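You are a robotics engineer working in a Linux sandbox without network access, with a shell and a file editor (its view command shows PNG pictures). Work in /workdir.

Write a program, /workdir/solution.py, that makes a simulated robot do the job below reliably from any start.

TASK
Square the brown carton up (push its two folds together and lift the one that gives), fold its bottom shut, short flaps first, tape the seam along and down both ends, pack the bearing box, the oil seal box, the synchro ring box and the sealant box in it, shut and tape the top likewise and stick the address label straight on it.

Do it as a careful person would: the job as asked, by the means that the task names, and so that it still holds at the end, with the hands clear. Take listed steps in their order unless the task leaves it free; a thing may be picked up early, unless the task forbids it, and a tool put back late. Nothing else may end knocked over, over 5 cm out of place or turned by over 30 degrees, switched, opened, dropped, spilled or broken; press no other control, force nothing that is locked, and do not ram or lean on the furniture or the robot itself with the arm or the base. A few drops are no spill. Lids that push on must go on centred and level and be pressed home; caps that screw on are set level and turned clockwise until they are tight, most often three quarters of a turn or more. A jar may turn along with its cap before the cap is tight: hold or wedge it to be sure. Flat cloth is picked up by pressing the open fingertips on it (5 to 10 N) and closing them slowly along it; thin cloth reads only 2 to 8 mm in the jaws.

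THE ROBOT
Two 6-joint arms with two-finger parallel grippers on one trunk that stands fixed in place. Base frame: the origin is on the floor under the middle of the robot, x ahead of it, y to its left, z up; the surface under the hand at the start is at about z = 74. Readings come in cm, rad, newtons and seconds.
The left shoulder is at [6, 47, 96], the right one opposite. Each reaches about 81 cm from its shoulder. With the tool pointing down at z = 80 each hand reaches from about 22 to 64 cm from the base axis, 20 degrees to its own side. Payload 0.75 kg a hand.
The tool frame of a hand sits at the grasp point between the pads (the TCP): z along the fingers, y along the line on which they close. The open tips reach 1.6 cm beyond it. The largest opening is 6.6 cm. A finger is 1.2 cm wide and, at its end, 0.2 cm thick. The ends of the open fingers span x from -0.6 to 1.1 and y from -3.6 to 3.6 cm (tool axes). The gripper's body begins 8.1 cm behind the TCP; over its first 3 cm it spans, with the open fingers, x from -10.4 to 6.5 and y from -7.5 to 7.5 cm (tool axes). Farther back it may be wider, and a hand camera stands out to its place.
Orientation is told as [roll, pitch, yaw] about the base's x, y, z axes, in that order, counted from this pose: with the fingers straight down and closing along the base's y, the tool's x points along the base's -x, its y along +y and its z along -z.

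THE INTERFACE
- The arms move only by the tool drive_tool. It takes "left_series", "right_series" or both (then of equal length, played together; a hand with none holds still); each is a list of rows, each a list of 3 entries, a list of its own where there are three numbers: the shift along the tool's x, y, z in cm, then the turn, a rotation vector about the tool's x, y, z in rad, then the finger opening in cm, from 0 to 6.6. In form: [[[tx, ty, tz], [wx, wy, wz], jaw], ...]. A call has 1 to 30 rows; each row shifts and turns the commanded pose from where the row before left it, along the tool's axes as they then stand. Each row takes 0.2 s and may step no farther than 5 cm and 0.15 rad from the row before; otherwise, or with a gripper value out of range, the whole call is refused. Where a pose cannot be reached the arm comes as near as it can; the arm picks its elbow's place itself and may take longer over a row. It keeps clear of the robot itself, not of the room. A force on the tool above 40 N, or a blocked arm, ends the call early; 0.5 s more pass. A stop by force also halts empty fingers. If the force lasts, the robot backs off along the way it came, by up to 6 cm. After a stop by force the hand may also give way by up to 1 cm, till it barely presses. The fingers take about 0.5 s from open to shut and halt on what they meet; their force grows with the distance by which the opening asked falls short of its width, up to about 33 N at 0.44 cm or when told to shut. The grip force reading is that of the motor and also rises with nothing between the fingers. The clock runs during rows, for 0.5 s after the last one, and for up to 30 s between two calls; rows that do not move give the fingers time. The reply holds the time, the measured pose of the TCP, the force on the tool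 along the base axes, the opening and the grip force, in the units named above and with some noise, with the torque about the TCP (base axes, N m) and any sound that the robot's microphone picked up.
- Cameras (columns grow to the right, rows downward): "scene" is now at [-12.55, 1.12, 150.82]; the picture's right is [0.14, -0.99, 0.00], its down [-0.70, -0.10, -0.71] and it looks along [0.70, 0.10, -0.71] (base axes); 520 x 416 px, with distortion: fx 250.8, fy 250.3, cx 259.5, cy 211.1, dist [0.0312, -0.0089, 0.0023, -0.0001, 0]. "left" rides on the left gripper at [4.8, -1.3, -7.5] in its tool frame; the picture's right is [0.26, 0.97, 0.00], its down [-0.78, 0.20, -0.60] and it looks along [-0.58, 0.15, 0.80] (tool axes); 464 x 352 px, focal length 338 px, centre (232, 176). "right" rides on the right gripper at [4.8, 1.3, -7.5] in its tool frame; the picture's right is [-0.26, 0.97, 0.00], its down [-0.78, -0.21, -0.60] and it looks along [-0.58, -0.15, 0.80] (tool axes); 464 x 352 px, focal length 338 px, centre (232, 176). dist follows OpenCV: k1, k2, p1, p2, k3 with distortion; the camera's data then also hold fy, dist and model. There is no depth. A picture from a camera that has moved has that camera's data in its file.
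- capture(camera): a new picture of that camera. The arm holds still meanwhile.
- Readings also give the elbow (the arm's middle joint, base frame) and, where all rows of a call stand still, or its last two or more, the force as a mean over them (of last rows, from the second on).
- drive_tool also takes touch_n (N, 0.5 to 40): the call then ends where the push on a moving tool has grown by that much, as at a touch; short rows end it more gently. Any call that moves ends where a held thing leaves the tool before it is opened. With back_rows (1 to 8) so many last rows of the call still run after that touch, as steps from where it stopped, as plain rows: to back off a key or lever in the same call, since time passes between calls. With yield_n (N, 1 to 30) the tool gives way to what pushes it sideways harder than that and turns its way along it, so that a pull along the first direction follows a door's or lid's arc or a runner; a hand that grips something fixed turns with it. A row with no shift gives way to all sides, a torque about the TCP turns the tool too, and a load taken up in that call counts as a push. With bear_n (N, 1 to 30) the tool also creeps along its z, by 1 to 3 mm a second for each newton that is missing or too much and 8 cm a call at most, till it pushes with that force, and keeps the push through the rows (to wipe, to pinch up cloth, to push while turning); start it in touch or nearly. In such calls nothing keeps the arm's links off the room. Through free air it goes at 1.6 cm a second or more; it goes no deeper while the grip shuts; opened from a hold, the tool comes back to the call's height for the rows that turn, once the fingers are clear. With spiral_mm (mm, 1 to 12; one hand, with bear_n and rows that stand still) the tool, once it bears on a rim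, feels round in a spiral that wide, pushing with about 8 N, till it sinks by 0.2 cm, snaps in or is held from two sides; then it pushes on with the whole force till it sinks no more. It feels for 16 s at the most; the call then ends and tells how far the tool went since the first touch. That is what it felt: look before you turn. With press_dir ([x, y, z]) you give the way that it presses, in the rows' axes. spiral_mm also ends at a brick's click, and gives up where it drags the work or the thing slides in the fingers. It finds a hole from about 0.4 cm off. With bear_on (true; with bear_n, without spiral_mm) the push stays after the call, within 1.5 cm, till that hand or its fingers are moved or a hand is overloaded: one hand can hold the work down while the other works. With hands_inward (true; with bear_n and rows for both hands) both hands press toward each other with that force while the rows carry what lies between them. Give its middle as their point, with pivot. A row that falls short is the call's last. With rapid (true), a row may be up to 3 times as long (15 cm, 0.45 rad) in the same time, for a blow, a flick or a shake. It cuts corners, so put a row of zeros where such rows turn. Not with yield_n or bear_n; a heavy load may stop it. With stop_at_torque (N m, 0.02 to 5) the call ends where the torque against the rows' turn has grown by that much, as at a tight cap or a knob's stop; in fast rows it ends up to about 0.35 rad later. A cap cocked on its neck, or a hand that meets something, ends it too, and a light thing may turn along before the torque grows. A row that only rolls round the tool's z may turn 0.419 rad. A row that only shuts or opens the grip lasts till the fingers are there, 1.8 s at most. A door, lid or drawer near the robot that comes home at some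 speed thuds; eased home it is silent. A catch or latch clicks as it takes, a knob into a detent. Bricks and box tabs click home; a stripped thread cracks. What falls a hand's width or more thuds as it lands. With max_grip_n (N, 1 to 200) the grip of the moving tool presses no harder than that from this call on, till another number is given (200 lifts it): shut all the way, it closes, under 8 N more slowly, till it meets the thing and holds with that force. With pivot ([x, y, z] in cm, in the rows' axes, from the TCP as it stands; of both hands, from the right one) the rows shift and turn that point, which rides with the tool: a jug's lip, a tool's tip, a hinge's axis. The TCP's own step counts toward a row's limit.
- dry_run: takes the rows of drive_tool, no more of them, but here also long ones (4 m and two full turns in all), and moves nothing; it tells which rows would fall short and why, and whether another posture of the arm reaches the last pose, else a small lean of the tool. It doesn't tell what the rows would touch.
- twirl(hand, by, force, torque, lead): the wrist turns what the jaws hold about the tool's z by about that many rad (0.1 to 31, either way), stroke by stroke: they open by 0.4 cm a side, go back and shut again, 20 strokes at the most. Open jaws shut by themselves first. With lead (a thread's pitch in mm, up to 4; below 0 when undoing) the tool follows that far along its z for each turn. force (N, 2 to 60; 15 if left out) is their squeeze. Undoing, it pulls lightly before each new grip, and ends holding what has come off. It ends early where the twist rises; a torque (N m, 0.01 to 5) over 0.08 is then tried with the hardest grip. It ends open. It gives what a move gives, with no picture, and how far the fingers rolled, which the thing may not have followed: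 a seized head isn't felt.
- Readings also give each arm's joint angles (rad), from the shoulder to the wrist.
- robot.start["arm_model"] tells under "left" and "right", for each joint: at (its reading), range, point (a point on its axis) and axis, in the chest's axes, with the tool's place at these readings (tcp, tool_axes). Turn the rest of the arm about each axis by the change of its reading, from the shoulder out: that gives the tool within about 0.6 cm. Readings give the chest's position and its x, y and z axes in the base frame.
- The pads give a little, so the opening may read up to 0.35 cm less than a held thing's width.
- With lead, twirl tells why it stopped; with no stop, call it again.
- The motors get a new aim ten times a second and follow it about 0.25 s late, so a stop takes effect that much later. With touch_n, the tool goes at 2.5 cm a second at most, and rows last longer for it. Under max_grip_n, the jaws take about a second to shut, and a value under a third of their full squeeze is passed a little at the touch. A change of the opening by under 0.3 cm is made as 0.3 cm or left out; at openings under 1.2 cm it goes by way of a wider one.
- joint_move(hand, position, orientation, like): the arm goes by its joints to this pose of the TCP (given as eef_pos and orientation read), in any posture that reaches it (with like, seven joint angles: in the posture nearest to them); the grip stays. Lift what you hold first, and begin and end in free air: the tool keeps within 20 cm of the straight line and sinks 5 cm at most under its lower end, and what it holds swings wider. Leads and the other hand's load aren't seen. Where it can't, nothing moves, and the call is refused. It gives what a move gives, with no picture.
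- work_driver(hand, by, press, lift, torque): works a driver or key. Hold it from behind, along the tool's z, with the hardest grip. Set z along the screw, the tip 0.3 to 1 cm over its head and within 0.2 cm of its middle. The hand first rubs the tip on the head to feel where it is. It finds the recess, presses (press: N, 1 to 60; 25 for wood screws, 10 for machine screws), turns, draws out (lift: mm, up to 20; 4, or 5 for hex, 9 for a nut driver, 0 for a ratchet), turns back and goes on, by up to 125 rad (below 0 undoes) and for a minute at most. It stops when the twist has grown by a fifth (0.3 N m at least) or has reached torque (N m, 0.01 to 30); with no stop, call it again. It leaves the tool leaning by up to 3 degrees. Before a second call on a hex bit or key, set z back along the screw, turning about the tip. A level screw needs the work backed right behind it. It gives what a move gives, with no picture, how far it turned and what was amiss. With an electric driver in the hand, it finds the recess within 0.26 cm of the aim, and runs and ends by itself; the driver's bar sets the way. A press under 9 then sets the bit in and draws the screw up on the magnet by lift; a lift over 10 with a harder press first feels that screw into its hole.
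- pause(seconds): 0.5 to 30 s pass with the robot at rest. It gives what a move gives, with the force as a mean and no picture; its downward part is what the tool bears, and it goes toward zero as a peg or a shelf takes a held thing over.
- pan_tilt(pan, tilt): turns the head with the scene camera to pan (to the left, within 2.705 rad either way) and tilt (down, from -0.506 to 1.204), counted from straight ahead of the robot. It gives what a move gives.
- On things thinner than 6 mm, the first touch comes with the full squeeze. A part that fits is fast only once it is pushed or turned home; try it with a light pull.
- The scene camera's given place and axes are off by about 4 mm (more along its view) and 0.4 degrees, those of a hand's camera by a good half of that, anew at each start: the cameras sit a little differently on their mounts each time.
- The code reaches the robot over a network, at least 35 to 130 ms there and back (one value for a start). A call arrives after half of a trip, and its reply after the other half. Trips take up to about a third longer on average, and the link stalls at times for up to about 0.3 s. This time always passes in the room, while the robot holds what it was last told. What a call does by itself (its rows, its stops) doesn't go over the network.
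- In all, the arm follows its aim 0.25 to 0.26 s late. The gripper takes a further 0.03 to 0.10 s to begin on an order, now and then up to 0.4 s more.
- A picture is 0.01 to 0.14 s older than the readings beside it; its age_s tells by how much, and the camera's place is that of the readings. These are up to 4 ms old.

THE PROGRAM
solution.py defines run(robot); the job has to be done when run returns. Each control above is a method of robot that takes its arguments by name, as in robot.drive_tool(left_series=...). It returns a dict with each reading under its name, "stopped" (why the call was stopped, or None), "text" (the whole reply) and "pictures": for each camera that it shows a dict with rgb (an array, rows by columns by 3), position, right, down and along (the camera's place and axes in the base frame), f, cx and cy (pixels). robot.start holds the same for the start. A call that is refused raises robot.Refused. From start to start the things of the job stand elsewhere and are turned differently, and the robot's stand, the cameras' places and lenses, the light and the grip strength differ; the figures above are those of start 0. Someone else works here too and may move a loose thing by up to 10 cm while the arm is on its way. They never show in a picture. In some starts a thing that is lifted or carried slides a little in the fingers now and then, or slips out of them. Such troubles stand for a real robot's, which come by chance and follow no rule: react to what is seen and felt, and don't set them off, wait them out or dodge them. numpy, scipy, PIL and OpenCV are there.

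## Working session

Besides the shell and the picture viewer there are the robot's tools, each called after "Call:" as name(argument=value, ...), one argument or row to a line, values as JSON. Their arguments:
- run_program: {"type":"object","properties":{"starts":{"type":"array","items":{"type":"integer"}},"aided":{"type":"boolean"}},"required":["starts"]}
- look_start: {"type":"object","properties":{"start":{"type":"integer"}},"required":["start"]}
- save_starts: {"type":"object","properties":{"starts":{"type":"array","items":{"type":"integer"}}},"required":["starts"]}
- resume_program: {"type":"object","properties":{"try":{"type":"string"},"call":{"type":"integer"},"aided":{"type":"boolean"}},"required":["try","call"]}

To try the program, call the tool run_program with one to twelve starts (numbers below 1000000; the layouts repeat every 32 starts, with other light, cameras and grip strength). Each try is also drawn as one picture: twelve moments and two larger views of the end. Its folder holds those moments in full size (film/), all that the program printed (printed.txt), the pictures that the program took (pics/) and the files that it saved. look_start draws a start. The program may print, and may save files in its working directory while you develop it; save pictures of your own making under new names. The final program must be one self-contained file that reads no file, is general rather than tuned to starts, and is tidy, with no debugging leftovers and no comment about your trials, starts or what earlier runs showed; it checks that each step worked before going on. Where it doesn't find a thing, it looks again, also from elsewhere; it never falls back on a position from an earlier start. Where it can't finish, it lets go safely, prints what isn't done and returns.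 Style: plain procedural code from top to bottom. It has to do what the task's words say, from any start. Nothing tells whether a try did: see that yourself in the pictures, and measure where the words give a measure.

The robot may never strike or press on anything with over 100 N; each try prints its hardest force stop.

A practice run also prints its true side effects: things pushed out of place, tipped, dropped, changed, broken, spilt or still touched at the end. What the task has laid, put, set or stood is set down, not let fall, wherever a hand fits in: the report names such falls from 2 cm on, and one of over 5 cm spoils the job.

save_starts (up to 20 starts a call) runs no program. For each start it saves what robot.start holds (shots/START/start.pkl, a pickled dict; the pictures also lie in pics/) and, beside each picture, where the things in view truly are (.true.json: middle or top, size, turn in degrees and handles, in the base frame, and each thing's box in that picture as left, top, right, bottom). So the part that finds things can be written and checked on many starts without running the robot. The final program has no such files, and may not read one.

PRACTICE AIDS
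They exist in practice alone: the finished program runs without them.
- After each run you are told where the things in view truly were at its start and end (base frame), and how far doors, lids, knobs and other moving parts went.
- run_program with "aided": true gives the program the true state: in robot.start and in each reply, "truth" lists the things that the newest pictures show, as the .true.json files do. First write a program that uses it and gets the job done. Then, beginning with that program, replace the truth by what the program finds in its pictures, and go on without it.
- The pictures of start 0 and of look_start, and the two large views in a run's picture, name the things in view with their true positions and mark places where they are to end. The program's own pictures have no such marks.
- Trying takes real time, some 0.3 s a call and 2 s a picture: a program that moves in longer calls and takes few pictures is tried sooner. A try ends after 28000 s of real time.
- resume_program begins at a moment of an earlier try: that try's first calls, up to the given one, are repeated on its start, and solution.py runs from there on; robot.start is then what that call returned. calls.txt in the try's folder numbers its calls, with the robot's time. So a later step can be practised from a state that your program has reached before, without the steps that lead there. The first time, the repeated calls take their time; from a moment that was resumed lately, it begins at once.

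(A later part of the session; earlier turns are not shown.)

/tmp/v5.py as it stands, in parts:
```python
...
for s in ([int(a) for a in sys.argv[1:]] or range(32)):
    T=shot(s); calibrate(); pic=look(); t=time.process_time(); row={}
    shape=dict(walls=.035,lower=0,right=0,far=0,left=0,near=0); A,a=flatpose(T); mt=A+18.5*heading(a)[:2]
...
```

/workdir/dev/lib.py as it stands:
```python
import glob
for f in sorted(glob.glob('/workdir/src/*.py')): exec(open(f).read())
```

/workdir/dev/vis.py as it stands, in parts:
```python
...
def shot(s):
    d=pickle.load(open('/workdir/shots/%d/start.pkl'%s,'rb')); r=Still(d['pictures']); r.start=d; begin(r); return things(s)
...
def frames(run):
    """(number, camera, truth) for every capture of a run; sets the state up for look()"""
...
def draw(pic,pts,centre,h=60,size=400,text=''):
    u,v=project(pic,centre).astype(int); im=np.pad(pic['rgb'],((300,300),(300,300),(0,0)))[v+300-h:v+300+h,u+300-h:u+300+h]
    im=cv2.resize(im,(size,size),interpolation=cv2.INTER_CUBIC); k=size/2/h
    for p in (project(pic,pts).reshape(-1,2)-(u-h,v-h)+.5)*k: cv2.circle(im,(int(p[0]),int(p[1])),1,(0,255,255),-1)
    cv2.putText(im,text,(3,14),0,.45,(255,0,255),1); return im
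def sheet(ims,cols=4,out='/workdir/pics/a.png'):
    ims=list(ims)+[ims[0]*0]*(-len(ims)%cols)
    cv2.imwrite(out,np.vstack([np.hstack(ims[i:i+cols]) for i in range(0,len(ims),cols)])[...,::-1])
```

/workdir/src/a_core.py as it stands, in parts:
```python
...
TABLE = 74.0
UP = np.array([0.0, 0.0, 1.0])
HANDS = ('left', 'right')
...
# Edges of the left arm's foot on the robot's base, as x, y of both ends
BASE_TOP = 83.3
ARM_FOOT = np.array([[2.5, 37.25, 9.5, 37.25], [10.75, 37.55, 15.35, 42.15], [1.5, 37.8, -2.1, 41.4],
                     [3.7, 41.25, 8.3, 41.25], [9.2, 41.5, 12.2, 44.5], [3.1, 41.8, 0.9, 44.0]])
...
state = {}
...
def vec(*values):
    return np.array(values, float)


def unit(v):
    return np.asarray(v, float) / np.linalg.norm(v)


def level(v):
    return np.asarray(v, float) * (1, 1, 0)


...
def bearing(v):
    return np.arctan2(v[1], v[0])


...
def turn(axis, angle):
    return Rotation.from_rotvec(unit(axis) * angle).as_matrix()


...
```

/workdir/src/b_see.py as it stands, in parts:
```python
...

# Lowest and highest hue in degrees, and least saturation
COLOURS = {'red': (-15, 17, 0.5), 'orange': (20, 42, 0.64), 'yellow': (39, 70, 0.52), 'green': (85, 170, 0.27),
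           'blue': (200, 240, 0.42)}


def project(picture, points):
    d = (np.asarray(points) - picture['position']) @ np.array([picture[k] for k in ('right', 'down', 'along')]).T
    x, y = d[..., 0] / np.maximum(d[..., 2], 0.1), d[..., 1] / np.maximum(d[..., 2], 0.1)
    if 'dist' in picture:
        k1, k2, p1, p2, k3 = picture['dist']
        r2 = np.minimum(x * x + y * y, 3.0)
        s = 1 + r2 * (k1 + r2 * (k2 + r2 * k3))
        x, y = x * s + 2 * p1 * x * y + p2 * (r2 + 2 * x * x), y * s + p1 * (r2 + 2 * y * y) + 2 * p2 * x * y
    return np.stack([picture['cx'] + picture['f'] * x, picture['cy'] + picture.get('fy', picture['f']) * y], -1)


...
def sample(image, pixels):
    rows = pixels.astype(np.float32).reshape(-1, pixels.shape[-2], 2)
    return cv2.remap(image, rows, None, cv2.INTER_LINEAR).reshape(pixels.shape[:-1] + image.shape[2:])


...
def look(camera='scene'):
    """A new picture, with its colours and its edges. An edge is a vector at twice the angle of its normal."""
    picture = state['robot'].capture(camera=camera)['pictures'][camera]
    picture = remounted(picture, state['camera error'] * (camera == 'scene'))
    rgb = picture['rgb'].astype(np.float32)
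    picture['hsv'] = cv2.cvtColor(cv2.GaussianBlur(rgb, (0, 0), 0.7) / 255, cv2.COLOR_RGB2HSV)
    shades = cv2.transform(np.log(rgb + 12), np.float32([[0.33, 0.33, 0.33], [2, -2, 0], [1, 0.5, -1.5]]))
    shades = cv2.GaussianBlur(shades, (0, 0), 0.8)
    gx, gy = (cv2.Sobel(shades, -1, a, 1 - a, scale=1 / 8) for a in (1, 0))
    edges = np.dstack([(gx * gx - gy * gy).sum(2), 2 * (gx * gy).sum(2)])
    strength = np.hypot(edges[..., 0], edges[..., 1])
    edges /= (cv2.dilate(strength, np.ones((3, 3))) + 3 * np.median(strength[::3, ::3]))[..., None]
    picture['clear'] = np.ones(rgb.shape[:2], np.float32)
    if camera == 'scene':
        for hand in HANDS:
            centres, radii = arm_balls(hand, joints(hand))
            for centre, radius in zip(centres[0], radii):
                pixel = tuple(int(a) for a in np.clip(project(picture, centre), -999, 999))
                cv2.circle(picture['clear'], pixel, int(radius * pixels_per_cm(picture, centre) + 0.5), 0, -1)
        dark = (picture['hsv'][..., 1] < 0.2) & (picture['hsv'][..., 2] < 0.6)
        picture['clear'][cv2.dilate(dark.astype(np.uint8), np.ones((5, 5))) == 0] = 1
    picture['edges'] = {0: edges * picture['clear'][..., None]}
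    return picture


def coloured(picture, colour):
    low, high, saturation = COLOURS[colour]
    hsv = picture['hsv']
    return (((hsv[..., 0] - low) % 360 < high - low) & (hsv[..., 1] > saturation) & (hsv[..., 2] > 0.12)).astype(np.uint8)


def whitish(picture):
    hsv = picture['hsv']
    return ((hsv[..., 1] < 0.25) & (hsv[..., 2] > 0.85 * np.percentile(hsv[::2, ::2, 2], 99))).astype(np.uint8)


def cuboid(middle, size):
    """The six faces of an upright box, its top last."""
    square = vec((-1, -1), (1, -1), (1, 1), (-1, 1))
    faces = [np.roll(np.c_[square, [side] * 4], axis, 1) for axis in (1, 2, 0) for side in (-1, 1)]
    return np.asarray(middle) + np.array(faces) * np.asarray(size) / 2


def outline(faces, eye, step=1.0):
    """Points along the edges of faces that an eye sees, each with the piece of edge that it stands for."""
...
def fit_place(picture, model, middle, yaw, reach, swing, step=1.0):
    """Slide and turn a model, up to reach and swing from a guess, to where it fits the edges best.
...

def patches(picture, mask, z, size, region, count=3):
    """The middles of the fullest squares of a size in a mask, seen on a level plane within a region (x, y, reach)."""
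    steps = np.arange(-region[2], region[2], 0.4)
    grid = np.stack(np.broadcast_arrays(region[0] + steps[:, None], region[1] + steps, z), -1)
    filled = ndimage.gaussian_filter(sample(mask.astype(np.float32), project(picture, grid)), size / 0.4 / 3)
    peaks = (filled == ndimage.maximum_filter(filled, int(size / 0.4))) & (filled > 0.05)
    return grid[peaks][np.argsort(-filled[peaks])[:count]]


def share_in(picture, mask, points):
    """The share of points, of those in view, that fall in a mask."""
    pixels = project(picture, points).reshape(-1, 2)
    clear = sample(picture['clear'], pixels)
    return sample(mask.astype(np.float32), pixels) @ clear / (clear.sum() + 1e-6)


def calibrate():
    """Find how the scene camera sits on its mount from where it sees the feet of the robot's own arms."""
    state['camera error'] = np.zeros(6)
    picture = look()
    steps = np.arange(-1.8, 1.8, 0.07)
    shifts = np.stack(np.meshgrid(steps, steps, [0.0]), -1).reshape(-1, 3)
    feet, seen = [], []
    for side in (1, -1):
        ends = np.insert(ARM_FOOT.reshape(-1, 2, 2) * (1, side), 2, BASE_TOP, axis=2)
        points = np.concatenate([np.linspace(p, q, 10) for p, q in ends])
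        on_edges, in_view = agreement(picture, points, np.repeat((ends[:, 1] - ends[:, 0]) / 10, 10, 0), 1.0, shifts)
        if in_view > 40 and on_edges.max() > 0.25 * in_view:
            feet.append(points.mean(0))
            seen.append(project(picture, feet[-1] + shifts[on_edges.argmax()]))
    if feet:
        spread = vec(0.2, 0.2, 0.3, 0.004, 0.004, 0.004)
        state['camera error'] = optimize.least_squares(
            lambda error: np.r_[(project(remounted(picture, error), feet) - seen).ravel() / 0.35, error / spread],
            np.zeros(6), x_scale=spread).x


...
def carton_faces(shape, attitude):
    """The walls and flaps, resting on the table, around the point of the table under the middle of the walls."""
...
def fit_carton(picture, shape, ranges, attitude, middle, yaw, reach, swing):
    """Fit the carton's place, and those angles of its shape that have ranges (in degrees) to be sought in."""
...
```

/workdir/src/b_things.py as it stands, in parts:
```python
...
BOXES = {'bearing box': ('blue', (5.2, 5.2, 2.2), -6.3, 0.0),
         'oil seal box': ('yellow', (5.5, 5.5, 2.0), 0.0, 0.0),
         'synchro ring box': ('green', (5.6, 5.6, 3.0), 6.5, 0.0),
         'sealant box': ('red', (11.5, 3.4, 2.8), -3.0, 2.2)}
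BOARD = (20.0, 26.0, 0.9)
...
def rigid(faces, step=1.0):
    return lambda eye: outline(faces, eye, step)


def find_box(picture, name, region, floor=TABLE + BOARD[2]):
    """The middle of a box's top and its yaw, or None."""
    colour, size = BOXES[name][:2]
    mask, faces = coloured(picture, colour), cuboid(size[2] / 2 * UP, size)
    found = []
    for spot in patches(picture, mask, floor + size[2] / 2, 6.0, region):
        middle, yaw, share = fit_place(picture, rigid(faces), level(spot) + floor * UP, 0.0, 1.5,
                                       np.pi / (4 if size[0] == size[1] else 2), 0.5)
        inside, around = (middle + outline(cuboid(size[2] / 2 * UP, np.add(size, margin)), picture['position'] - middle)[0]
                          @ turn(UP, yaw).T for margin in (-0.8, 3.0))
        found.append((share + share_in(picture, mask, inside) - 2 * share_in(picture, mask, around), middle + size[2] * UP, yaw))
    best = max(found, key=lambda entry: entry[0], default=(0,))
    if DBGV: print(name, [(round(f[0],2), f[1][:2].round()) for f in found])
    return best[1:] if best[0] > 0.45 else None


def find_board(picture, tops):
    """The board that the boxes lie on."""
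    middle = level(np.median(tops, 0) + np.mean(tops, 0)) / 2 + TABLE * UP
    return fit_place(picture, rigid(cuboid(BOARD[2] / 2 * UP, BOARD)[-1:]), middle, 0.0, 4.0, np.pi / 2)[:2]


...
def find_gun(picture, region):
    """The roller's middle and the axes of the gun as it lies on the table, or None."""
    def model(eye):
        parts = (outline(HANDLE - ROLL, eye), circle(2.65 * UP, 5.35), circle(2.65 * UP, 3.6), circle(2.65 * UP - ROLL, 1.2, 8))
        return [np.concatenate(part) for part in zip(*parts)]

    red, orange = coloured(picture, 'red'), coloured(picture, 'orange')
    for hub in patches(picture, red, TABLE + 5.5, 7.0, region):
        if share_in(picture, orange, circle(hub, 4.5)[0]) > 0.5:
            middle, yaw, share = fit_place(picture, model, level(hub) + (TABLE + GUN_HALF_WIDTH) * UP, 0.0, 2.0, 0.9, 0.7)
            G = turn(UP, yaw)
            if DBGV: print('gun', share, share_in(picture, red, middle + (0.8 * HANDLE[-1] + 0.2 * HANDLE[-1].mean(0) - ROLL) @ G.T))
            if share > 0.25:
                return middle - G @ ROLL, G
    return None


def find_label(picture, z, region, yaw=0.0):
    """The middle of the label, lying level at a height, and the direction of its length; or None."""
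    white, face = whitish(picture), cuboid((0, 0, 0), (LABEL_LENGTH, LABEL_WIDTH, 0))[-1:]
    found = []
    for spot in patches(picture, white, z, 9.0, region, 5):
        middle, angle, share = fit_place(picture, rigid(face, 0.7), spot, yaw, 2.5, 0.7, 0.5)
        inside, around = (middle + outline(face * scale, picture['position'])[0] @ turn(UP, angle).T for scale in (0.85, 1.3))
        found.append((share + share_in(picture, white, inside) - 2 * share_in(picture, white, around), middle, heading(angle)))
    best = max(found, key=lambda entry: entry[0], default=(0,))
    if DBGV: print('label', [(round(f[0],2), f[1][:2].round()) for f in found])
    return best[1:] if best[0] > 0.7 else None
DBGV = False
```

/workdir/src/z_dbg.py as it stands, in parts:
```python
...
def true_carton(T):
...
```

View /workdir/pics/a.png

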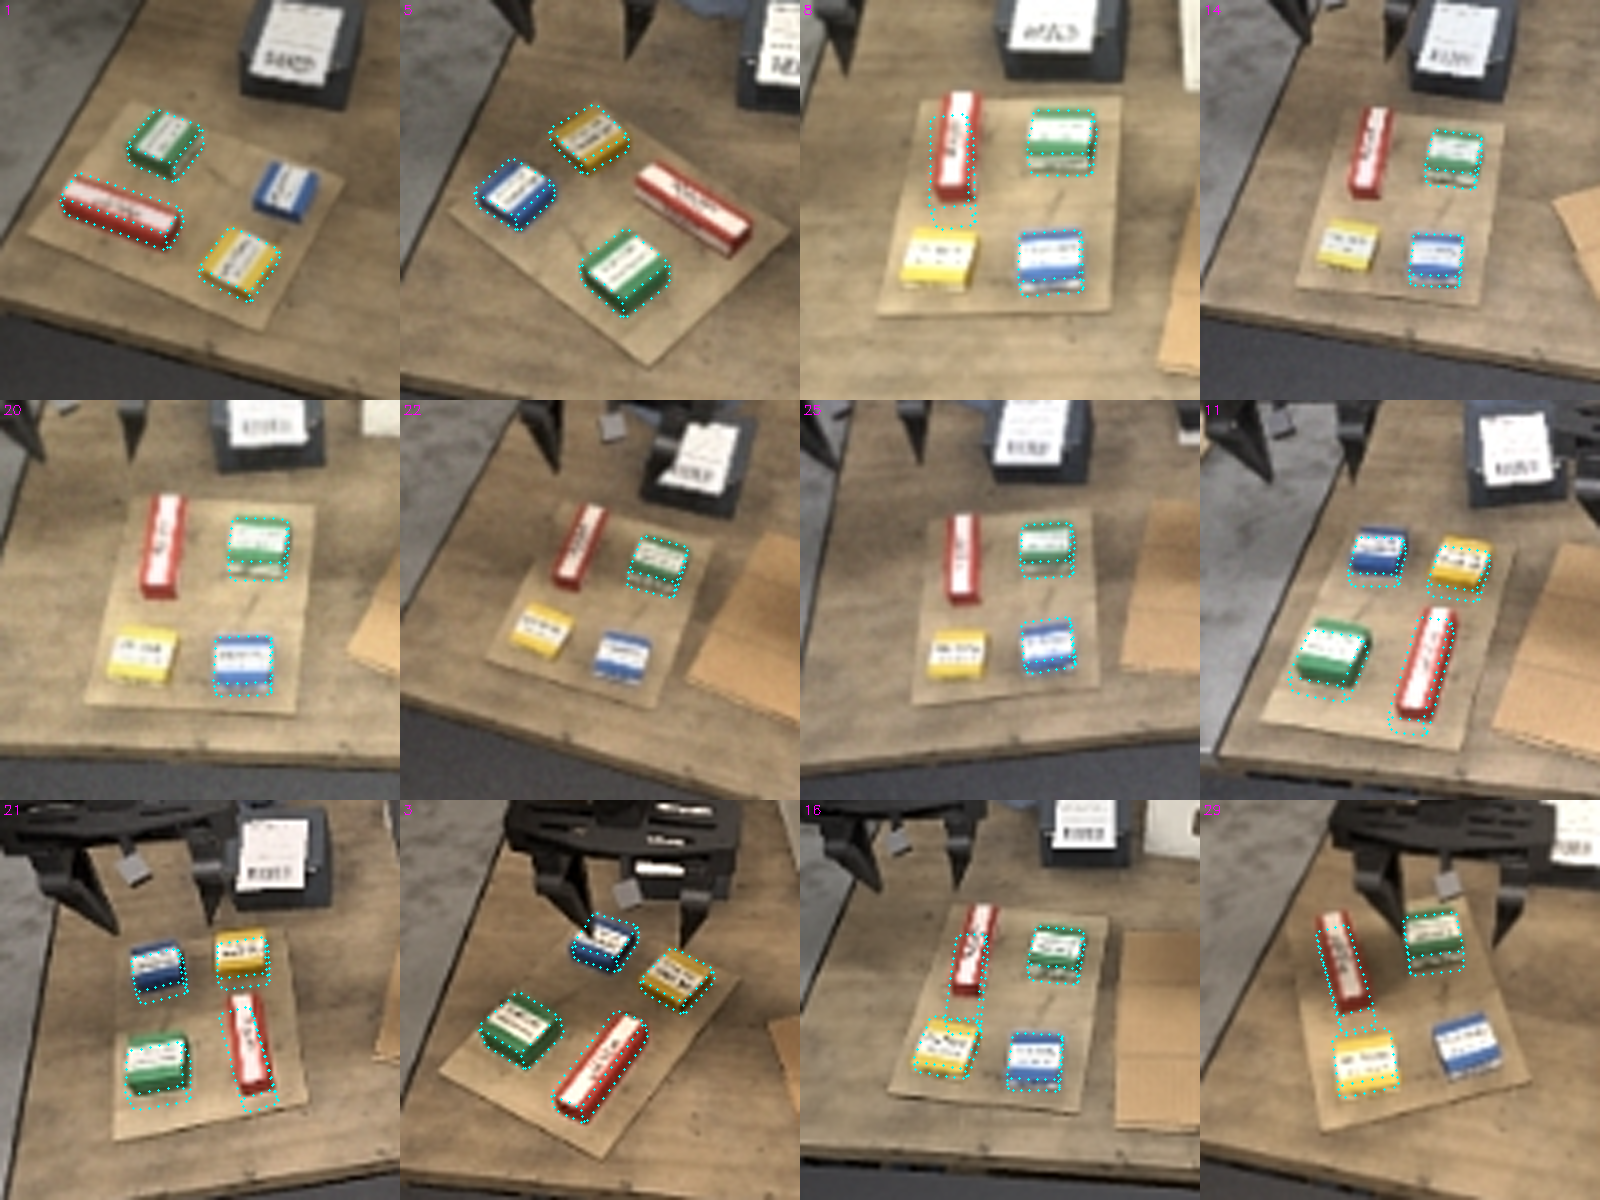

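```bash
cd /workdir; python3 - <<'E'
import re
s=open('src/b_see.py').read()
a=s.index('def patches('); b=s.index('def share_in(')
s=s[:a]+'''def patches(picture, mask, z, region, bridge, area):
    """The middles of a mask's patches of about an area, seen on a level plane within a region (x, y, reach).
    Gaps narrower than the bridge don't part a patch."""
    step = 0.3
    steps = np.arange(-region[2], region[2], step)
    grid = np.stack(np.broadcast_arrays(region[0] + steps[:, None], region[1] + steps, z), -1)
    plan = (sample(mask.astype(np.float32), project(picture, grid)) > 0.5).astype(np.uint8)
    count, labels = cv2.connectedComponents(cv2.dilate(plan, np.ones((int(bridge / step) | 1,) * 2)))
    found = []
    for label in np.flatnonzero(np.bincount(labels[plan > 0], minlength=count) > 12):
        hull = cv2.moments(cv2.convexHull(np.argwhere((labels == label) & (plan > 0)).astype(np.float32)))
        if 0.25 * area < hull['m00'] * step ** 2 < 2.5 * area:
            found.append(grid[0, 0] + step * vec(hull['m10'], hull['m01'], 0) / hull['m00'])
    return found


'''+s[b:]
s=s.replace('''COLOURS = {'red': (-15, 17, 0.5), 'orange': (20, 42, 0.64), 'yellow': (39, 70, 0.52), 'green': (85, 170, 0.27),
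           'blue': (200, 240, 0.42)}''','''COLOURS = {'red': (-20, 18, 0.35), 'orange': (20, 42, 0.62), 'yellow': (42, 70, 0.42), 'green': (80, 170, 0.16),
           'blue': (200, 245, 0.24)}''')
s=s.replace('''    rgb = picture['rgb'].astype(np.float32)
''','''    rgb = picture['rgb'] * np.float32(state['white balance'][camera])
''')
s=s.replace('''    picture = look()
    steps = np.arange(-1.8''','''    picture = look()
    base = np.array([(x, y, BASE_TOP) for x in range(2, 16) for y in range(-30, 30)])
    grey = np.median(sample(picture['rgb'], project(picture, base)), 0) / BASE_COLOUR
    state['white balance']['scene'] = grey.mean() / grey
    steps = np.arange(-1.8''')
open('src/b_see.py','w').write(s)
s=open('src/a_core.py').read()
s=s.replace('''BASE_TOP = 83.3
''','''BASE_TOP, BASE_COLOUR = 83.3, np.array([1.0, 1.0, 1.04])
''').replace('''    state['camera error'] = np.zeros(6)
''','''    state.update({'camera error': np.zeros(6), 'white balance': {camera: 1.0 for camera in HANDS + ('scene',)}})
''')
open('src/a_core.py','w').write(s)
s=open('src/b_things.py').read()
s=s.replace("patches(picture, mask, floor + size[2] / 2, 6.0, region)","patches(picture, mask, floor + size[2] / 2, region, 3.6, 45)").replace("0.0, 1.5,\n","0.0, 0.5,\n").replace("2), 0.5)","2), 0.3)")
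s=s.replace("patches(picture, red, TABLE + 5.5, 7.0, region)","patches(picture, red, TABLE + 5.5, region, 0, 40)").replace("patches(picture, white, z, 9.0, region, 5)","patches(picture, white, z, region, 1.2, 86)")
s=s.replace("spot, yaw, 2.5, 0.7, 0.5)","spot, yaw, 2.0, 0.7, 0.5)").replace("0.0, 4.0, np.pi / 2)","0.0, 3.0, np.pi / 2)")
s=s.replace("level(np.median(tops, 0) + np.mean(tops, 0)) / 2","level(np.mean(tops, 0))")
open('src/b_things.py','w').write(s)
E
cat >> /tmp/v5.py <<'E'
E
sed -i 's/T=shot(s); calibrate(); pic=look(); t=time.process_time(); row={}/T=shot(s); calibrate(); pic=look(); t=time.process_time(); row={}; E.setdefault("wb",[]).append(state["white balance"]["scene"])/' /tmp/v5.py; OMP_NUM_THREADS=1 python3 /tmp/v5.py
```

```text
3 no label
5 no sealant box
6 no oil seal box
7 sealant box [ 0.98 -0.25 -0.83]
8 oil seal box [ 1.13 -0.04 -2.43]
8 synchro ring box [1.42 0.11 4.43]
9 no label
11 no gun
11 bearing box [-1.39 -0.12  4.98]
11 order board [ 0.3   3.29 -0.59]
12 no oil seal box
12 no label
12 synchro ring box [1.65 0.04 1.  ]
14 no oil seal box
14 bearing box [0.95 0.25 0.18]
14 synchro ring box [1.47 0.21 3.3 ]
15 bearing box [1.15 0.2  0.49]
15 synchro ring box [ 1.74 -0.    0.39]
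16 bearing box [0.94 0.06 2.81]
16 synchro ring box [1.46 0.02 1.31]
18 no sealant box
18 no label
19 address label [-0.18 -2.    2.04]
20 no oil seal box
20 bearing box [ 1.06  0.06 -0.38]
20 synchro ring box [1.79 0.03 1.57]
22 bearing box [0.93 0.2  0.37]
22 synchro ring box [1.64 0.25 3.13]
23 no bearing box
25 synchro ring box [ 1.41 -0.03  0.61]
26 bearing box [ 1.04  0.01 -1.38]
26 synchro ring box [ 1.78 -0.04  0.92]
27 synchro ring box [ 1.69 -0.43 -1.02]
28 oil seal box [ 0.61  0.08 -9.99]
29 bearing box [ 1.1   0.6  -1.35]
29 oil seal box [1.07 0.49 1.24]
29 synchro ring box [ 1.17  0.47 -1.37]
time 0.8628304320000026
wb 32 [0.98 0.99 1.03] [0.03 0.01 0.04] [0.03 0.01 0.03]
carton 32 [ 0.23 -0.05 -0.15] [0.17 0.08 0.25] [0.17 0.12 0.31]
bearing box 31 [0.13 0.06 0.43] [0.29 0.1  1.81] [0.53 0.16 1.63]
oil seal box 28 [ 0.26  0.02 -0.83] [0.35 0.12 2.68] [0.36 0.17 3.19]
synchro ring box 32 [0.11 0.03 0.51] [0.27 0.1  1.21] [0.74 0.15 1.42]
sealant box 30 [0.28 0.18 0.45] [0.19 0.36 1.88] [0.29 0.31 2.17]
order board 31 [ 0.13  0.04 -0.15] [0.11 0.08 0.45] [0.1  0.58 0.44]
address label 28 [-0.09  0.04  0.33] [0.27 0.09 0.74] [0.23 0.39 0.65]
red tape gun 3 [ 0.14  0.18 -0.03] [0.03 0.1  0.63] [0.05 0.11 0.39]
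```

```bash
cd /workdir; python3 - <<'E'
s=open('src/b_things.py').read()
a=s.index('def find_box('); b=s.index('def find_board(')
s=s[:a]+'''def find_box(picture, name, region, floor=TABLE + BOARD[2]):
    """The middle of a box's top and its yaw, or None."""
    colour, size = BOXES[name][:2]
    mask = coloured(picture, colour)
    with_print = mask | cv2.dilate(mask, np.ones((9, 9))) & (picture['hsv'][..., 1] < 0.18)
    found = []
    for spot in patches(picture, mask, floor + size[2] / 2, region, 3.6, 45):
        spot = (patches(picture, with_print, spot[2], (*spot[:2], size[0] / 2 + 3), 3.6, 45) + [spot])[0]
        middle, yaw, share = fit_place(picture, rigid(cuboid(size[2] / 2 * UP, size)), level(spot) + floor * UP, 0.0, 0.3,
                                       np.pi / (4 if size[0] == size[1] else 2), 0.3)
        inside, around = (middle + outline(cuboid(size[2] / 2 * UP, np.add(size, margin)), picture['position'] - middle)[0]
                          @ turn(UP, yaw).T for margin in (-0.8, 4.0))
        found.append((share + share_in(picture, with_print, inside) - 2 * share_in(picture, mask, around),
                      middle + size[2] * UP, yaw))
    best = max(found, key=lambda entry: entry[0], default=(0,))
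    if DBGV: print(name, [(round(f[0],2), f[1][:2].round()) for f in found])
    return best[1:] if best[0] > 0.6 else None


'''+s[b:]
open('src/b_things.py','w').write(s)
E
OMP_NUM_THREADS=1 python3 /tmp/v5.py;  python3 /tmp/v5.py 5 6 18 23 11 19 3 2>&1 | cut -c1-150 | sed 's/np.float64//g; s/array//g' | head -48
```

```text
3 no label
5 no sealant box
6 no oil seal box
7 sealant box [ 0.94 -0.25 -0.67]
8 oil seal box [ 1.13 -0.02 -1.37]
9 no label
11 no gun
12 no oil seal box
12 no label
14 no oil seal box
16 bearing box [0.96 0.1  1.62]
18 no label
19 address label [-0.18 -2.    2.04]
20 no oil seal box
20 bearing box [ 1.08  0.03 -0.69]
22 bearing box [0.98 0.18 0.37]
22 synchro ring box [1.25 0.19 0.87]
23 no bearing box
25 synchro ring box [ 1.17 -0.02  1.13]
28 oil seal box [ 0.58  0.09 -9.29]
29 bearing box [ 1.12  0.59 -1.73]
29 oil seal box [1.1  0.47 0.59]
29 synchro ring box [ 1.3   0.43 -3.28]
time 0.8406733240000008
wb 32 [0.98 0.99 1.03] [0.03 0.01 0.04] [0.03 0.01 0.03]
carton 32 [ 0.23 -0.05 -0.15] [0.17 0.08 0.25] [0.17 0.12 0.31]
bearing box 31 [0.1  0.05 0.53] [0.22 0.1  1.66] [0.39 0.15 1.8 ]
oil seal box 28 [ 0.26  0.03 -0.86] [0.42 0.14 2.3 ] [0.36 0.16 2.95]
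synchro ring box 32 [-0.    0.02  0.88] [0.15 0.07 1.3 ] [0.4  0.11 1.46]
sealant box 31 [0.29 0.16 0.38] [0.17 0.4  1.81] [0.26 0.33 2.08]
order board 31 [ 0.14  0.08 -0.15] [0.11 0.08 0.44] [0.09 0.09 0.43]
address label 28 [-0.09  0.04  0.33] [0.27 0.09 0.74] [0.23 0.39 0.65]
red tape gun 3 [ 0.14  0.18 -0.03] [0.03 0.1  0.63] [0.05 0.11 0.39]
bearing box [((1.32), ([44., 31.]))]
oil seal box [((0.94), ([52., 26.]))]
synchro ring box [((1.35), ([37., 19.]))]
sealant box [((0.48), ([46., 14.]))]
5 no sealant box
gun 0.6464701144240911 0.99999976
label [((1.7), ([64.,  8.]))]
bearing box [((1.36), ([52.,  4.]))]
oil seal box []
6 no oil seal box
synchro ring box [((1.46), ([38.,  9.]))]
sealant box [((1.13), ([36.,  0.]))]
gun 0.6415772585709414 0.99999976
label [((0.5), ([39.,  7.])), ((1.69), ([ 62., -11.]))]
bearing box [((1.37), ([40., 22.]))]
oil seal box [((0.8), ([49., 18.]))]
synchro ring box [((1.43), ([35.,  9.]))]
sealant box [((0.71), ([45.,  5.]))]
gun 0.6636342023591199 0.99999976
label [((0.04), ([40.,  6.])), ((0.55), ([60.,  4.])), ((0.35), ([ 70., -12.]))]
18 no label
bearing box []
23 no bearing box
oil seal box [((1.02), ([52.,  3.]))]
synchro ring box [((1.43), ([35.,  6.]))]
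sealant box [((1.19), ([39., -3.]))]
gun 0.6694795487581809 0.99999976
label [((1.64), ([ 65., -10.]))]
bearing box [((1.22), ([49., 30.]))]
oil seal box [((1.02), ([48., 20.]))]
synchro ring box [((1.35), ([35., 30.]))]
sealant box [((1.32), ([35., 21.]))]
11 no gun
label [((1.68), ([61., 16.]))]
bearing box [((1.42), ([45.,  6.]))]
oil seal box [((1.37), ([35.,  7.]))]
synchro ring box [((1.31), ([47., 20.]))]
sealant box [((1.17), ([37., 20.]))]
gun 0.6730611113184256 0.99999976
label [((0.9), ([59.,  6.])), ((-1.14), ([ 75., -15.]))]
19 address label [-0.18 -2.    2.04]
bearing box [((1.25), ([52., 23.]))]
oil seal box [((0.98), ([48., 15.]))]
synchro ring box [((1.36), ([39., 29.]))]
sealant box [((1.19), ([36., 20.]))]
gun 0.6471732097294478 0.99999976
label []
3 no label
```

```bash
cd /workdir; python3 - <<'E'
s=open('src/b_see.py').read()
a=s.index('# Lowest and highest hue'); b=s.index('def project(')
s=s[:a]+'''# A colour's bounds: weights for log(red / green) and log(green / blue), and the least weighted sum
COLOURS = {'red': ((1, -0.55, 0.25), (1, 0, 0.3)),
           'orange': ((0, 1, 0.6), (1, 0, 0.33)),
           'yellow': ((-1.8, 1, 0.2), (1, 0.1, 0.0)),
           'green': ((-1, 0, 0.12), (0, 1, -0.03)),
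           'blue': ((0, -1, 0.16), (-1, 0, 0.05))}


'''+s[b:]
a=s.index('    low, high, saturation = COLOURS'); b=s.index('def whitish(')
s=s[:a]+'''    first, second = (picture['chroma'] @ np.float32(bound[:2]) > bound[2] for bound in COLOURS[colour])
    return (first & second).astype(np.uint8)


'''+s[b:]
s=s.replace('''    picture['hsv'] = cv2.cvtColor(cv2.GaussianBlur(rgb, (0, 0), 0.7) / 255, cv2.COLOR_RGB2HSV)
''','''    smooth = cv2.GaussianBlur(rgb, (0, 0), 0.7)
    picture['hsv'] = cv2.cvtColor(smooth / 255, cv2.COLOR_RGB2HSV)
    picture['chroma'] = -np.diff(np.log(smooth + 6), axis=2)
''')
open('src/b_see.py','w').write(s)
E
OMP_NUM_THREADS=1 python3 /tmp/v5.py; cat > /tmp/v7.py <<'E'
exec(open('/workdir/dev/vis.py').read())
ims=[]
for s,cam in ((11,'scene'),(5,'scene'),(6,'left'),(12,'left'),(20,'left'),(23,'left'),(3,'right'),(9,'left')):
    T=shot(s); calibrate(); pic=look(cam); im=(pic['rgb']*.6).astype(np.uint8)
    for c,col in (('orange',(255,140,0)),('red',(255,0,0)),('yellow',(255,255,0)),('green',(0,255,0)),('blue',(0,80,255))): im[coloured(pic,c)>0]=col
    ims.append(cv2.resize(im,(400,310)))
sheet(ims)
E
python3 /tmp/v7.py
```

```text
3 no label
5 no sealant box
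7 sealant box [ 0.94 -0.19 -0.83]
8 oil seal box [ 1.13 -0.04 -2.43]
9 no label
11 no gun
12 no label
16 bearing box [0.96 0.07 1.62]
18 no sealant box
18 no label
19 address label [-0.18 -2.    2.04]
20 bearing box [1.13 0.15 3.87]
22 bearing box [ 1.02  0.15 -0.69]
25 synchro ring box [ 1.1  -0.02  2.  ]
28 oil seal box [-1.18 -0.63 -8.58]
29 bearing box [ 1.11  0.58 -1.8 ]
29 oil seal box [1.05 0.53 1.3 ]
29 synchro ring box [ 1.22  0.47 -1.89]
time 0.9019411510000026
wb 32 [0.98 0.99 1.03] [0.03 0.01 0.04] [0.03 0.01 0.03]
carton 32 [ 0.23 -0.05 -0.15] [0.17 0.08 0.25] [0.17 0.12 0.31]
bearing box 32 [0.11 0.07 0.72] [0.24 0.11 1.85] [0.39 0.15 1.79]
oil seal box 32 [ 0.26  0.02 -0.84] [0.42 0.14 2.43] [0.45 0.2  2.75]
synchro ring box 32 [-0.02  0.02  0.58] [0.17 0.08 1.64] [0.33 0.11 1.47]
sealant box 30 [0.29 0.19 0.43] [0.17 0.4  1.75] [0.25 0.31 2.1 ]
order board 31 [ 0.14  0.06 -0.09] [0.09 0.08 0.42] [0.11 0.08 0.43]
address label 28 [-0.09  0.04  0.33] [0.27 0.09 0.74] [0.23 0.39 0.65]
red tape gun 3 [ 0.13  0.14 -0.03] [0.05 0.03 0.63] [0.05 0.1  0.45]
```

View /workdir/pics/a.png

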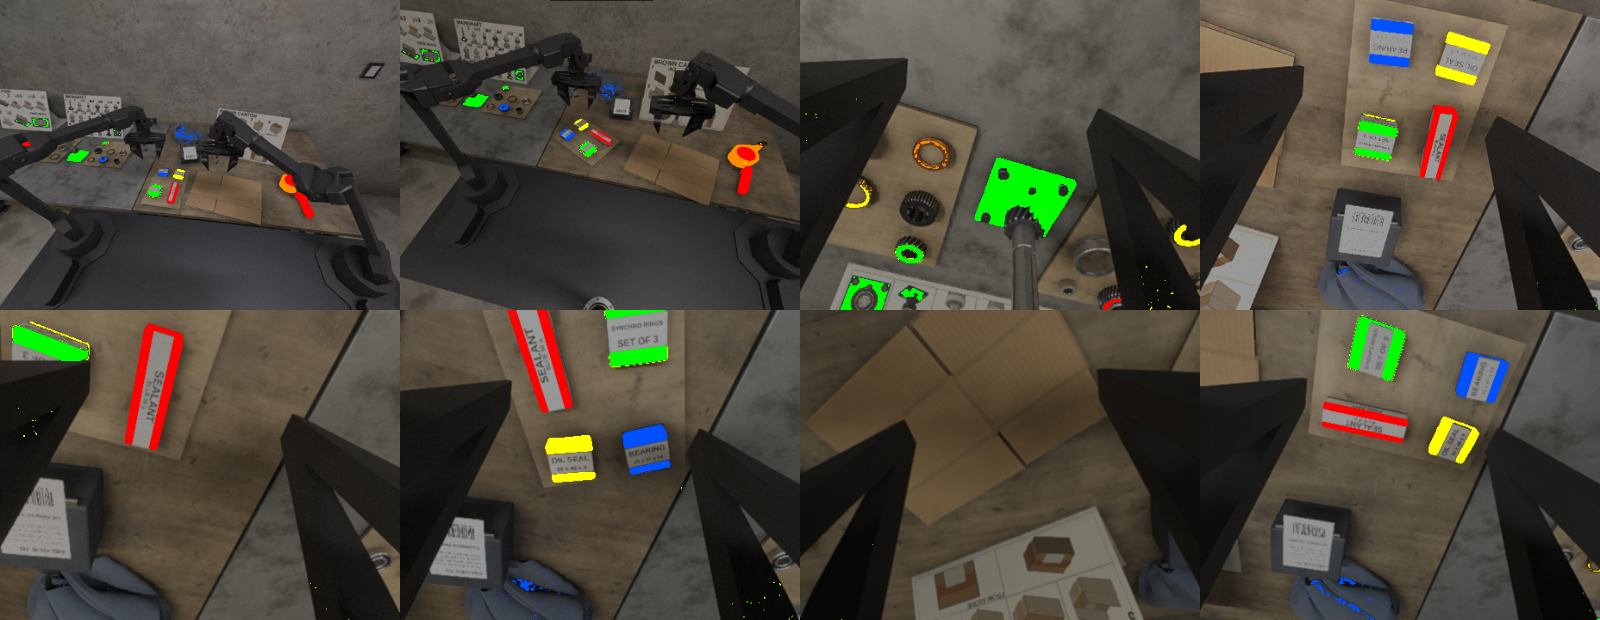

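```bash
cd /workdir; sed -i 's/return best\[1:\] if best\[0\] > 0.6 else None/return best[1:] if best[0] > 0.35 else None/' src/b_things.py; cat > /tmp/v8.py <<'E'
exec(open('/workdir/dev/vis.py').read())
rng=np.random.default_rng(0); ims=[]
def true_state(T):
    o,R,th=true_carton(T); c=o+R@vec(11+7.5*np.cos(th),0,7.5*np.sin(th)); now=lambda k,d: np.radians(T.get(k,{'now':d})['now'])
    if abs(R[2,1])>.8:
        f=unit(level(R[:,0])); s=np.sign(f[0]); f=f*s; end='top' if R[2,1]>0 else 'bottom'; bl=R[:,2]@np.cross(UP,f)>0
        names={'far':'right' if s>0 else 'left','near':'left' if s>0 else 'right','left':'back' if bl else 'front','right':'front' if bl else 'back'}
        sh={k:now('%s %s flap'%(v,end),90) for k,v in names.items()}; sh.update(walls=np.pi/2,lower=np.pi/2 if end=='top' else 0)
        return c,bearing(f),sh,np.eye(3)
    sh=dict(walls=th,lower=0,right=0,far=0,left=0,near=0)
    if abs(R[2,0])>.8: sh['lower']=np.pi/2; return c,bearing(-R[:,1]),sh,ON_END
    return c,bearing(R[:,0]),sh,LYING
if __name__=='__main__':
  err=None
  for run in sys.argv[1:]:
    for n,cam,T in frames(run):
        if cam!='scene': continue
        try: c,yaw,sh,att=true_state(T)
        except Exception as e: continue
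        calibrate(); pic=look(); t=time.process_time()
        guess=dict(sh); rg={}
        if att is LYING: rg={'walls':(max(0,np.degrees(sh['walls'])-20),np.degrees(sh['walls'])+20)}; guess['walls']+=.1
        elif att is not ON_END:
            for k in FLAP_NAMES:
                d=np.degrees(sh[k])
                if abs(d)>5: rg[k]=(d-27,min(92,d+30)); guess[k]=min(np.pi/2,guess[k]+rng.normal()*.15)
        m,y,s2,share=fit_carton(pic,guess,rg,att,level(c)+74*UP+vec(*rng.uniform(-5,5,2),0),yaw+rng.uniform(-.15,.15),9,.3)
        print(run,n,'%s'%(m-c)[:2],'%5.1f'%np.degrees(y-yaw),'share %.2f'%share,' '.join('%s %.0f/%.0f'%(k,np.degrees(s2[k]),np.degrees(sh[k])) for k in rg),'t %.2f'%(time.process_time()-t))
        ims.append(draw(pic,outline(m+carton_faces(s2,att)@turn(UP,y).T,pic['position'])[0],c,70,300,text='%s %d'%(run,n)))
  sheet(ims[::max(1,len(ims)//15)][:15],5)
E
OMP_NUM_THREADS=1 python3 -W ignore /tmp/v8.py 071 072 073 080
```

```text
071 41 [-6.88 -1.  ]   2.3 share 0.21 walls 122/115 t 0.28
072 59 [-0.13  0.23]  -0.1 share 0.42  t 0.19
072 71 [-0.06  0.  ]   0.4 share 0.49 far 70/70 near 54/58 t 0.33
072 85 [-0.28  0.11]  -0.7 share 0.53 far 89/89 left 46/44 near 78/84 t 0.27
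073 71 [-0.12  0.18]  -0.1 share 0.48 far 24/24 near 53/60 t 0.35
073 87 [-0.12  0.04]   0.9 share 0.44 far 23/24 near 53/61 t 0.40
073 105 [-0.15 -0.07]  -0.5 share 0.48 far 47/24 near 60/60 t 0.30
073 121 [-0.15  0.18]   0.3 share 0.46 far 26/24 near 57/60 t 0.35
073 159 [-0.27  0.02]   2.3 share 0.30 far 77/77 near -28/-7 t 0.35
073 161 [-0.27 -0.08]   1.3 share 0.37 far 77/77 left 0/-6 near -28/-15 t 0.38
073 163 [-0.36  0.19]   1.6 share 0.36 far 76/76 left -10/-6 near -28/-19 t 0.41
073 174 [7.31 4.5 ]  10.5 share 0.13 walls 91/87 t 0.22
080 125 [-0.14 -0.04]   0.5 share 0.44 right 82/82 far 85/89 left 70/81 near 86/89 t 0.27
080 170 [-0.15 -0.05]   0.5 share 0.40 right 84/90 far 87/90 left 84/90 near 87/90 t 0.23
080 181 [-0.1  -0.01]  -0.1 share 0.42 right 84/90 far 88/90 left 84/90 near 88/90 t 0.28
080 222 [0.33 0.1 ]   0.1 share 0.44  t 0.18
080 241 [0.27 0.11]   0.3 share 0.45 right -25/-24 left 75/90 t 0.31
080 242 [0.27 0.08]   0.3 share 0.44 right -25/-24 left 75/90 t 0.29
080 263 [0.27 0.14]   0.4 share 0.44 right -25/-24 left 75/90 t 0.27
080 275 [0.07 0.07]   0.0 share 0.40 right 74/90 far 84/90 left -14/-15 t 0.33
080 285 [0.28 0.11]  -0.1 share 0.45 right -25/-24 left -15/-15 t 0.34
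080 305 [0.28 0.12]  -0.2 share 0.46 right -25/-24 left -15/-15 t 0.35
080 316 [-0.11  0.09]  -0.2 share 0.41 right 81/90 left -12/-15 t 0.28
080 327 [0.4  0.04]   0.4 share 0.45 right -25/-24 left -15/-15 t 0.32
080 346 [0.38 0.03]   0.4 share 0.45 right -25/-24 left -15/-15 t 0.34
080 357 [ 0.24 -0.  ]  -0.0 share 0.42 right -24/-24 left -14/-15 t 0.34
080 368 [-0.02  0.07]   0.1 share 0.44 right -24/-24 left -15/-15 t 0.34
080 387 [-0.06 -0.04]  -0.5 share 0.44 right -22/-24 left -15/-15 t 0.27
080 398 [0.08 0.08]   0.4 share 0.40 right 81/90 left -14/-15 t 0.30
080 409 [0.03 0.14]   0.5 share 0.43 right -24/-24 left -11/-11 t 0.36
080 419 [-0.06  0.02]  -0.3 share 0.41 right -10/-10 left -5/-11 t 0.30
080 440 [ 0.11 -0.07]   0.5 share 0.51 right -15/-13 far 63/63 left -15/-13 near 58/58 t 0.48
080 453 [-0.01  0.15]  -0.5 share 0.54 right -18/-13 far 86/86 left 42/44 near 82/87 t 0.33
080 469 [-0.12 -0.09]  -0.4 share 0.40 right 81/90 far 68/90 left 78/88 near 84/90 t 0.32
080 486 [-0.1  -0.08]   0.2 share 0.42 right 77/90 far 84/90 left 77/88 near 82/90 t 0.27
080 531 [-0.06 -0.02]  -0.9 share 0.41 right 87/90 far 88/90 left 89/90 near 88/90 t 0.33
080 542 [-0.07 -0.18]  -0.8 share 0.39 right 60/90 far 88/90 left 81/90 near 84/90 t 0.33
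080 545 [-0.23  0.07]  -1.9 share 0.40 right 86/90 far 87/90 left 84/90 near 87/90 t 0.32
080 554 [-0.07  0.  ]  -1.6 share 0.41 right 86/90 far 87/90 left 81/90 near 87/90 t 0.33
080 556 [ 0.02 -0.01]  -1.7 share 0.41 right 87/90 far 87/90 left 84/90 near 88/90 t 0.33
080 560 [ 0.49 -0.24]  -0.6 share 0.40 right 93/90 far 79/90 left 69/90 near 79/90 t 0.33
080 565 [0.09 0.12]   2.0 share 0.42 right 92/90 far 63/90 left 90/90 near 79/90 t 0.33
080 569 [0.31 0.11]   2.1 share 0.42 right 92/90 far 66/90 left 90/90 near 76/90 t 0.30
080 573 [ 0.7  -0.63]  -1.9 share 0.35 right 90/90 far 66/90 left 75/90 near 86/90 t 0.34
080 576 [0.53 0.04]   2.1 share 0.66 right 62/90 far 85/90 left 74/90 near 85/90 t 0.32
080 596 [0.53 0.07]   2.1 share 0.66 right 62/90 far 85/90 left 74/90 near 85/90 t 0.33
```

View /workdir/pics/a.png

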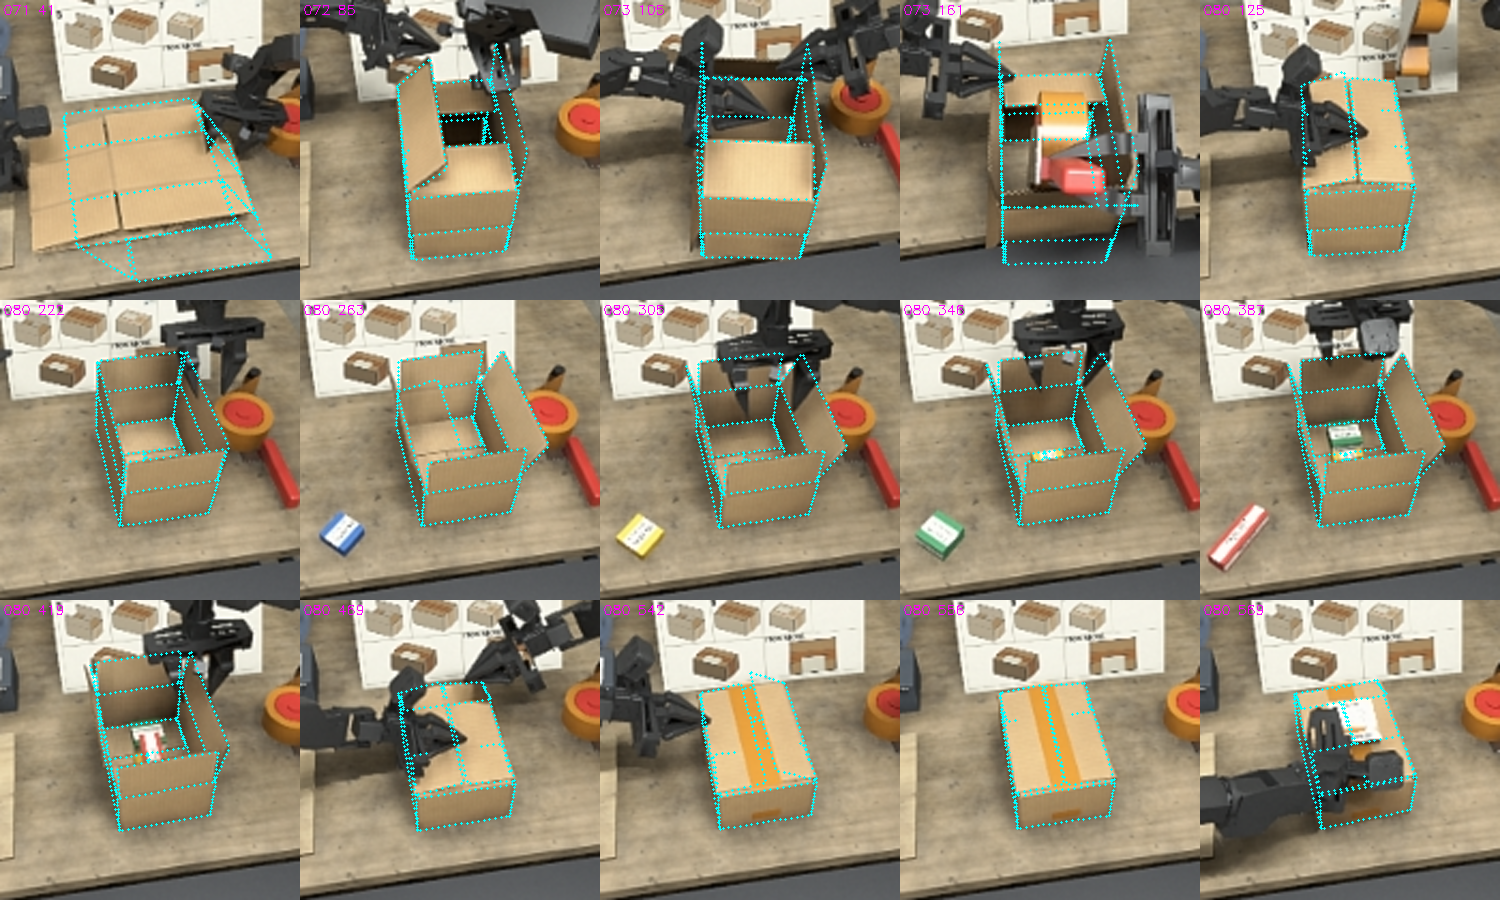

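```bash
cd /workdir; ls runs/07[01]*/pics/*.png; head -c 3500 runs/071*/printed.txt
```

```text
runs/070_start15/pics/010_scene.png
runs/070_start15/pics/037_scene.png
runs/070_start15/pics/045_scene.png
runs/071_start15/pics/039_scene.png
runs/071_start15/pics/040_scene.png
runs/071_start15/pics/051_scene.png
shove 12.0
#33 raise 25 A [44.2 10.9 74.5] c [45.  -7.  77.3] yaw -88 up -0 v [1.   0.04 0.  ] th 22  l [44.3 10.9 73.8] r [ 45.8 -22.3  80.6]
#34 raise 40 A [44.3 10.9 74.5] c [44.3 -6.2 78.9] yaw -90 up -0 v [ 1.  0. -0.] th 37  l [44.3 10.9 73.8] r [ 44.4 -20.6  83.9]
#35 raise 50 A [44.1  7.  75. ] c [44.1 -8.7 80.6] yaw -90 up -2 v [ 1. -0. -0.] th 54  l [44.   7.  74.1] r [ 43.9 -21.8  86.8]
#36 raise 55 A [45.1  1.7 76.3] c [ 44.6 -13.2  81.7] yaw -92 up -5 v [ 1.   -0.03  0.  ] th 63  l [44.9  1.7 75.4] r [ 44.  -25.7  87.7]
#37 raise 62 A [44.9 -2.3 76.8] c [ 44.5 -16.4  82.4] yaw -92 up -6 v [ 1.   -0.03 -0.  ] th 71  l [44.6 -2.4 75.7] r [ 43.9 -28.1  88.6]
#38 raise 76 A [43.4 -3.6 76.8] c [ 43.4 -15.1  83. ] yaw -90 up -6 v [ 1.  0. -0.] th 92  l [42.6 -3.8 75.4] r [ 43.3 -24.1  90. ]
#39 raise 90 A [42.6 -3.5 77. ] c [ 43.  -13.3  83.1] yaw -88 up -7 v [ 1.    0.03 -0.  ] th 106  l [41.7 -3.5 75.7] r [ 43.2 -20.5  89.8]
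#40 raise 103 A [43.5 -3.9 74.4] c [ 43.3 -11.7  81.2] yaw -91 up 0 v [ 1.   -0.02  0.  ] th 115  l [42.5 -2.4 76. ] r [ 43.  -17.   88.7]
MARK raised call 40
#42 pressed A [43.5 -5.8 75.7] c [ 43.3 -12.   80.8] yaw -91 up -3 v [ 1.   -0.02 -0.  ] th 133  l [42.6 -2.3 76.1] r [ 43.2 -15.5  86.4]
[-8.5 -6.7  3.6]
#43 left off A [43.3 -5.8 74.4] c [ 43.2 -11.9  80. ] yaw -91 up -0 v [ 1.   -0.01 -0.  ] th 131  l [ 43.5  20.9 101.3] r [ 43.1 -15.3  86.2]
#44 over A [44.5 -3.3 74.3] c [44.3 -8.9 79.7] yaw -91 up 0 v [ 1.   -0.02  0.  ] th 135  l [ 43.5  20.9 101.4] r [ 44.3 -11.8  85.1]
[-11.9 -14.2  25.7]
#45 back A [42.9 -9.7 74.4] c [ 42.8 -17.2  81.4] yaw -90 up 2 v [ 1. -0.  0.] th 115  l [ 43.5  20.9 101.5] r [ 42.8 -22.   89. ]
#46 free A [42.9 -8.9 74.3] c [ 42.9 -19.9  81.8] yaw -90 up 0 v [ 1. -0. -0.] th 89 
MARK square call 46
```

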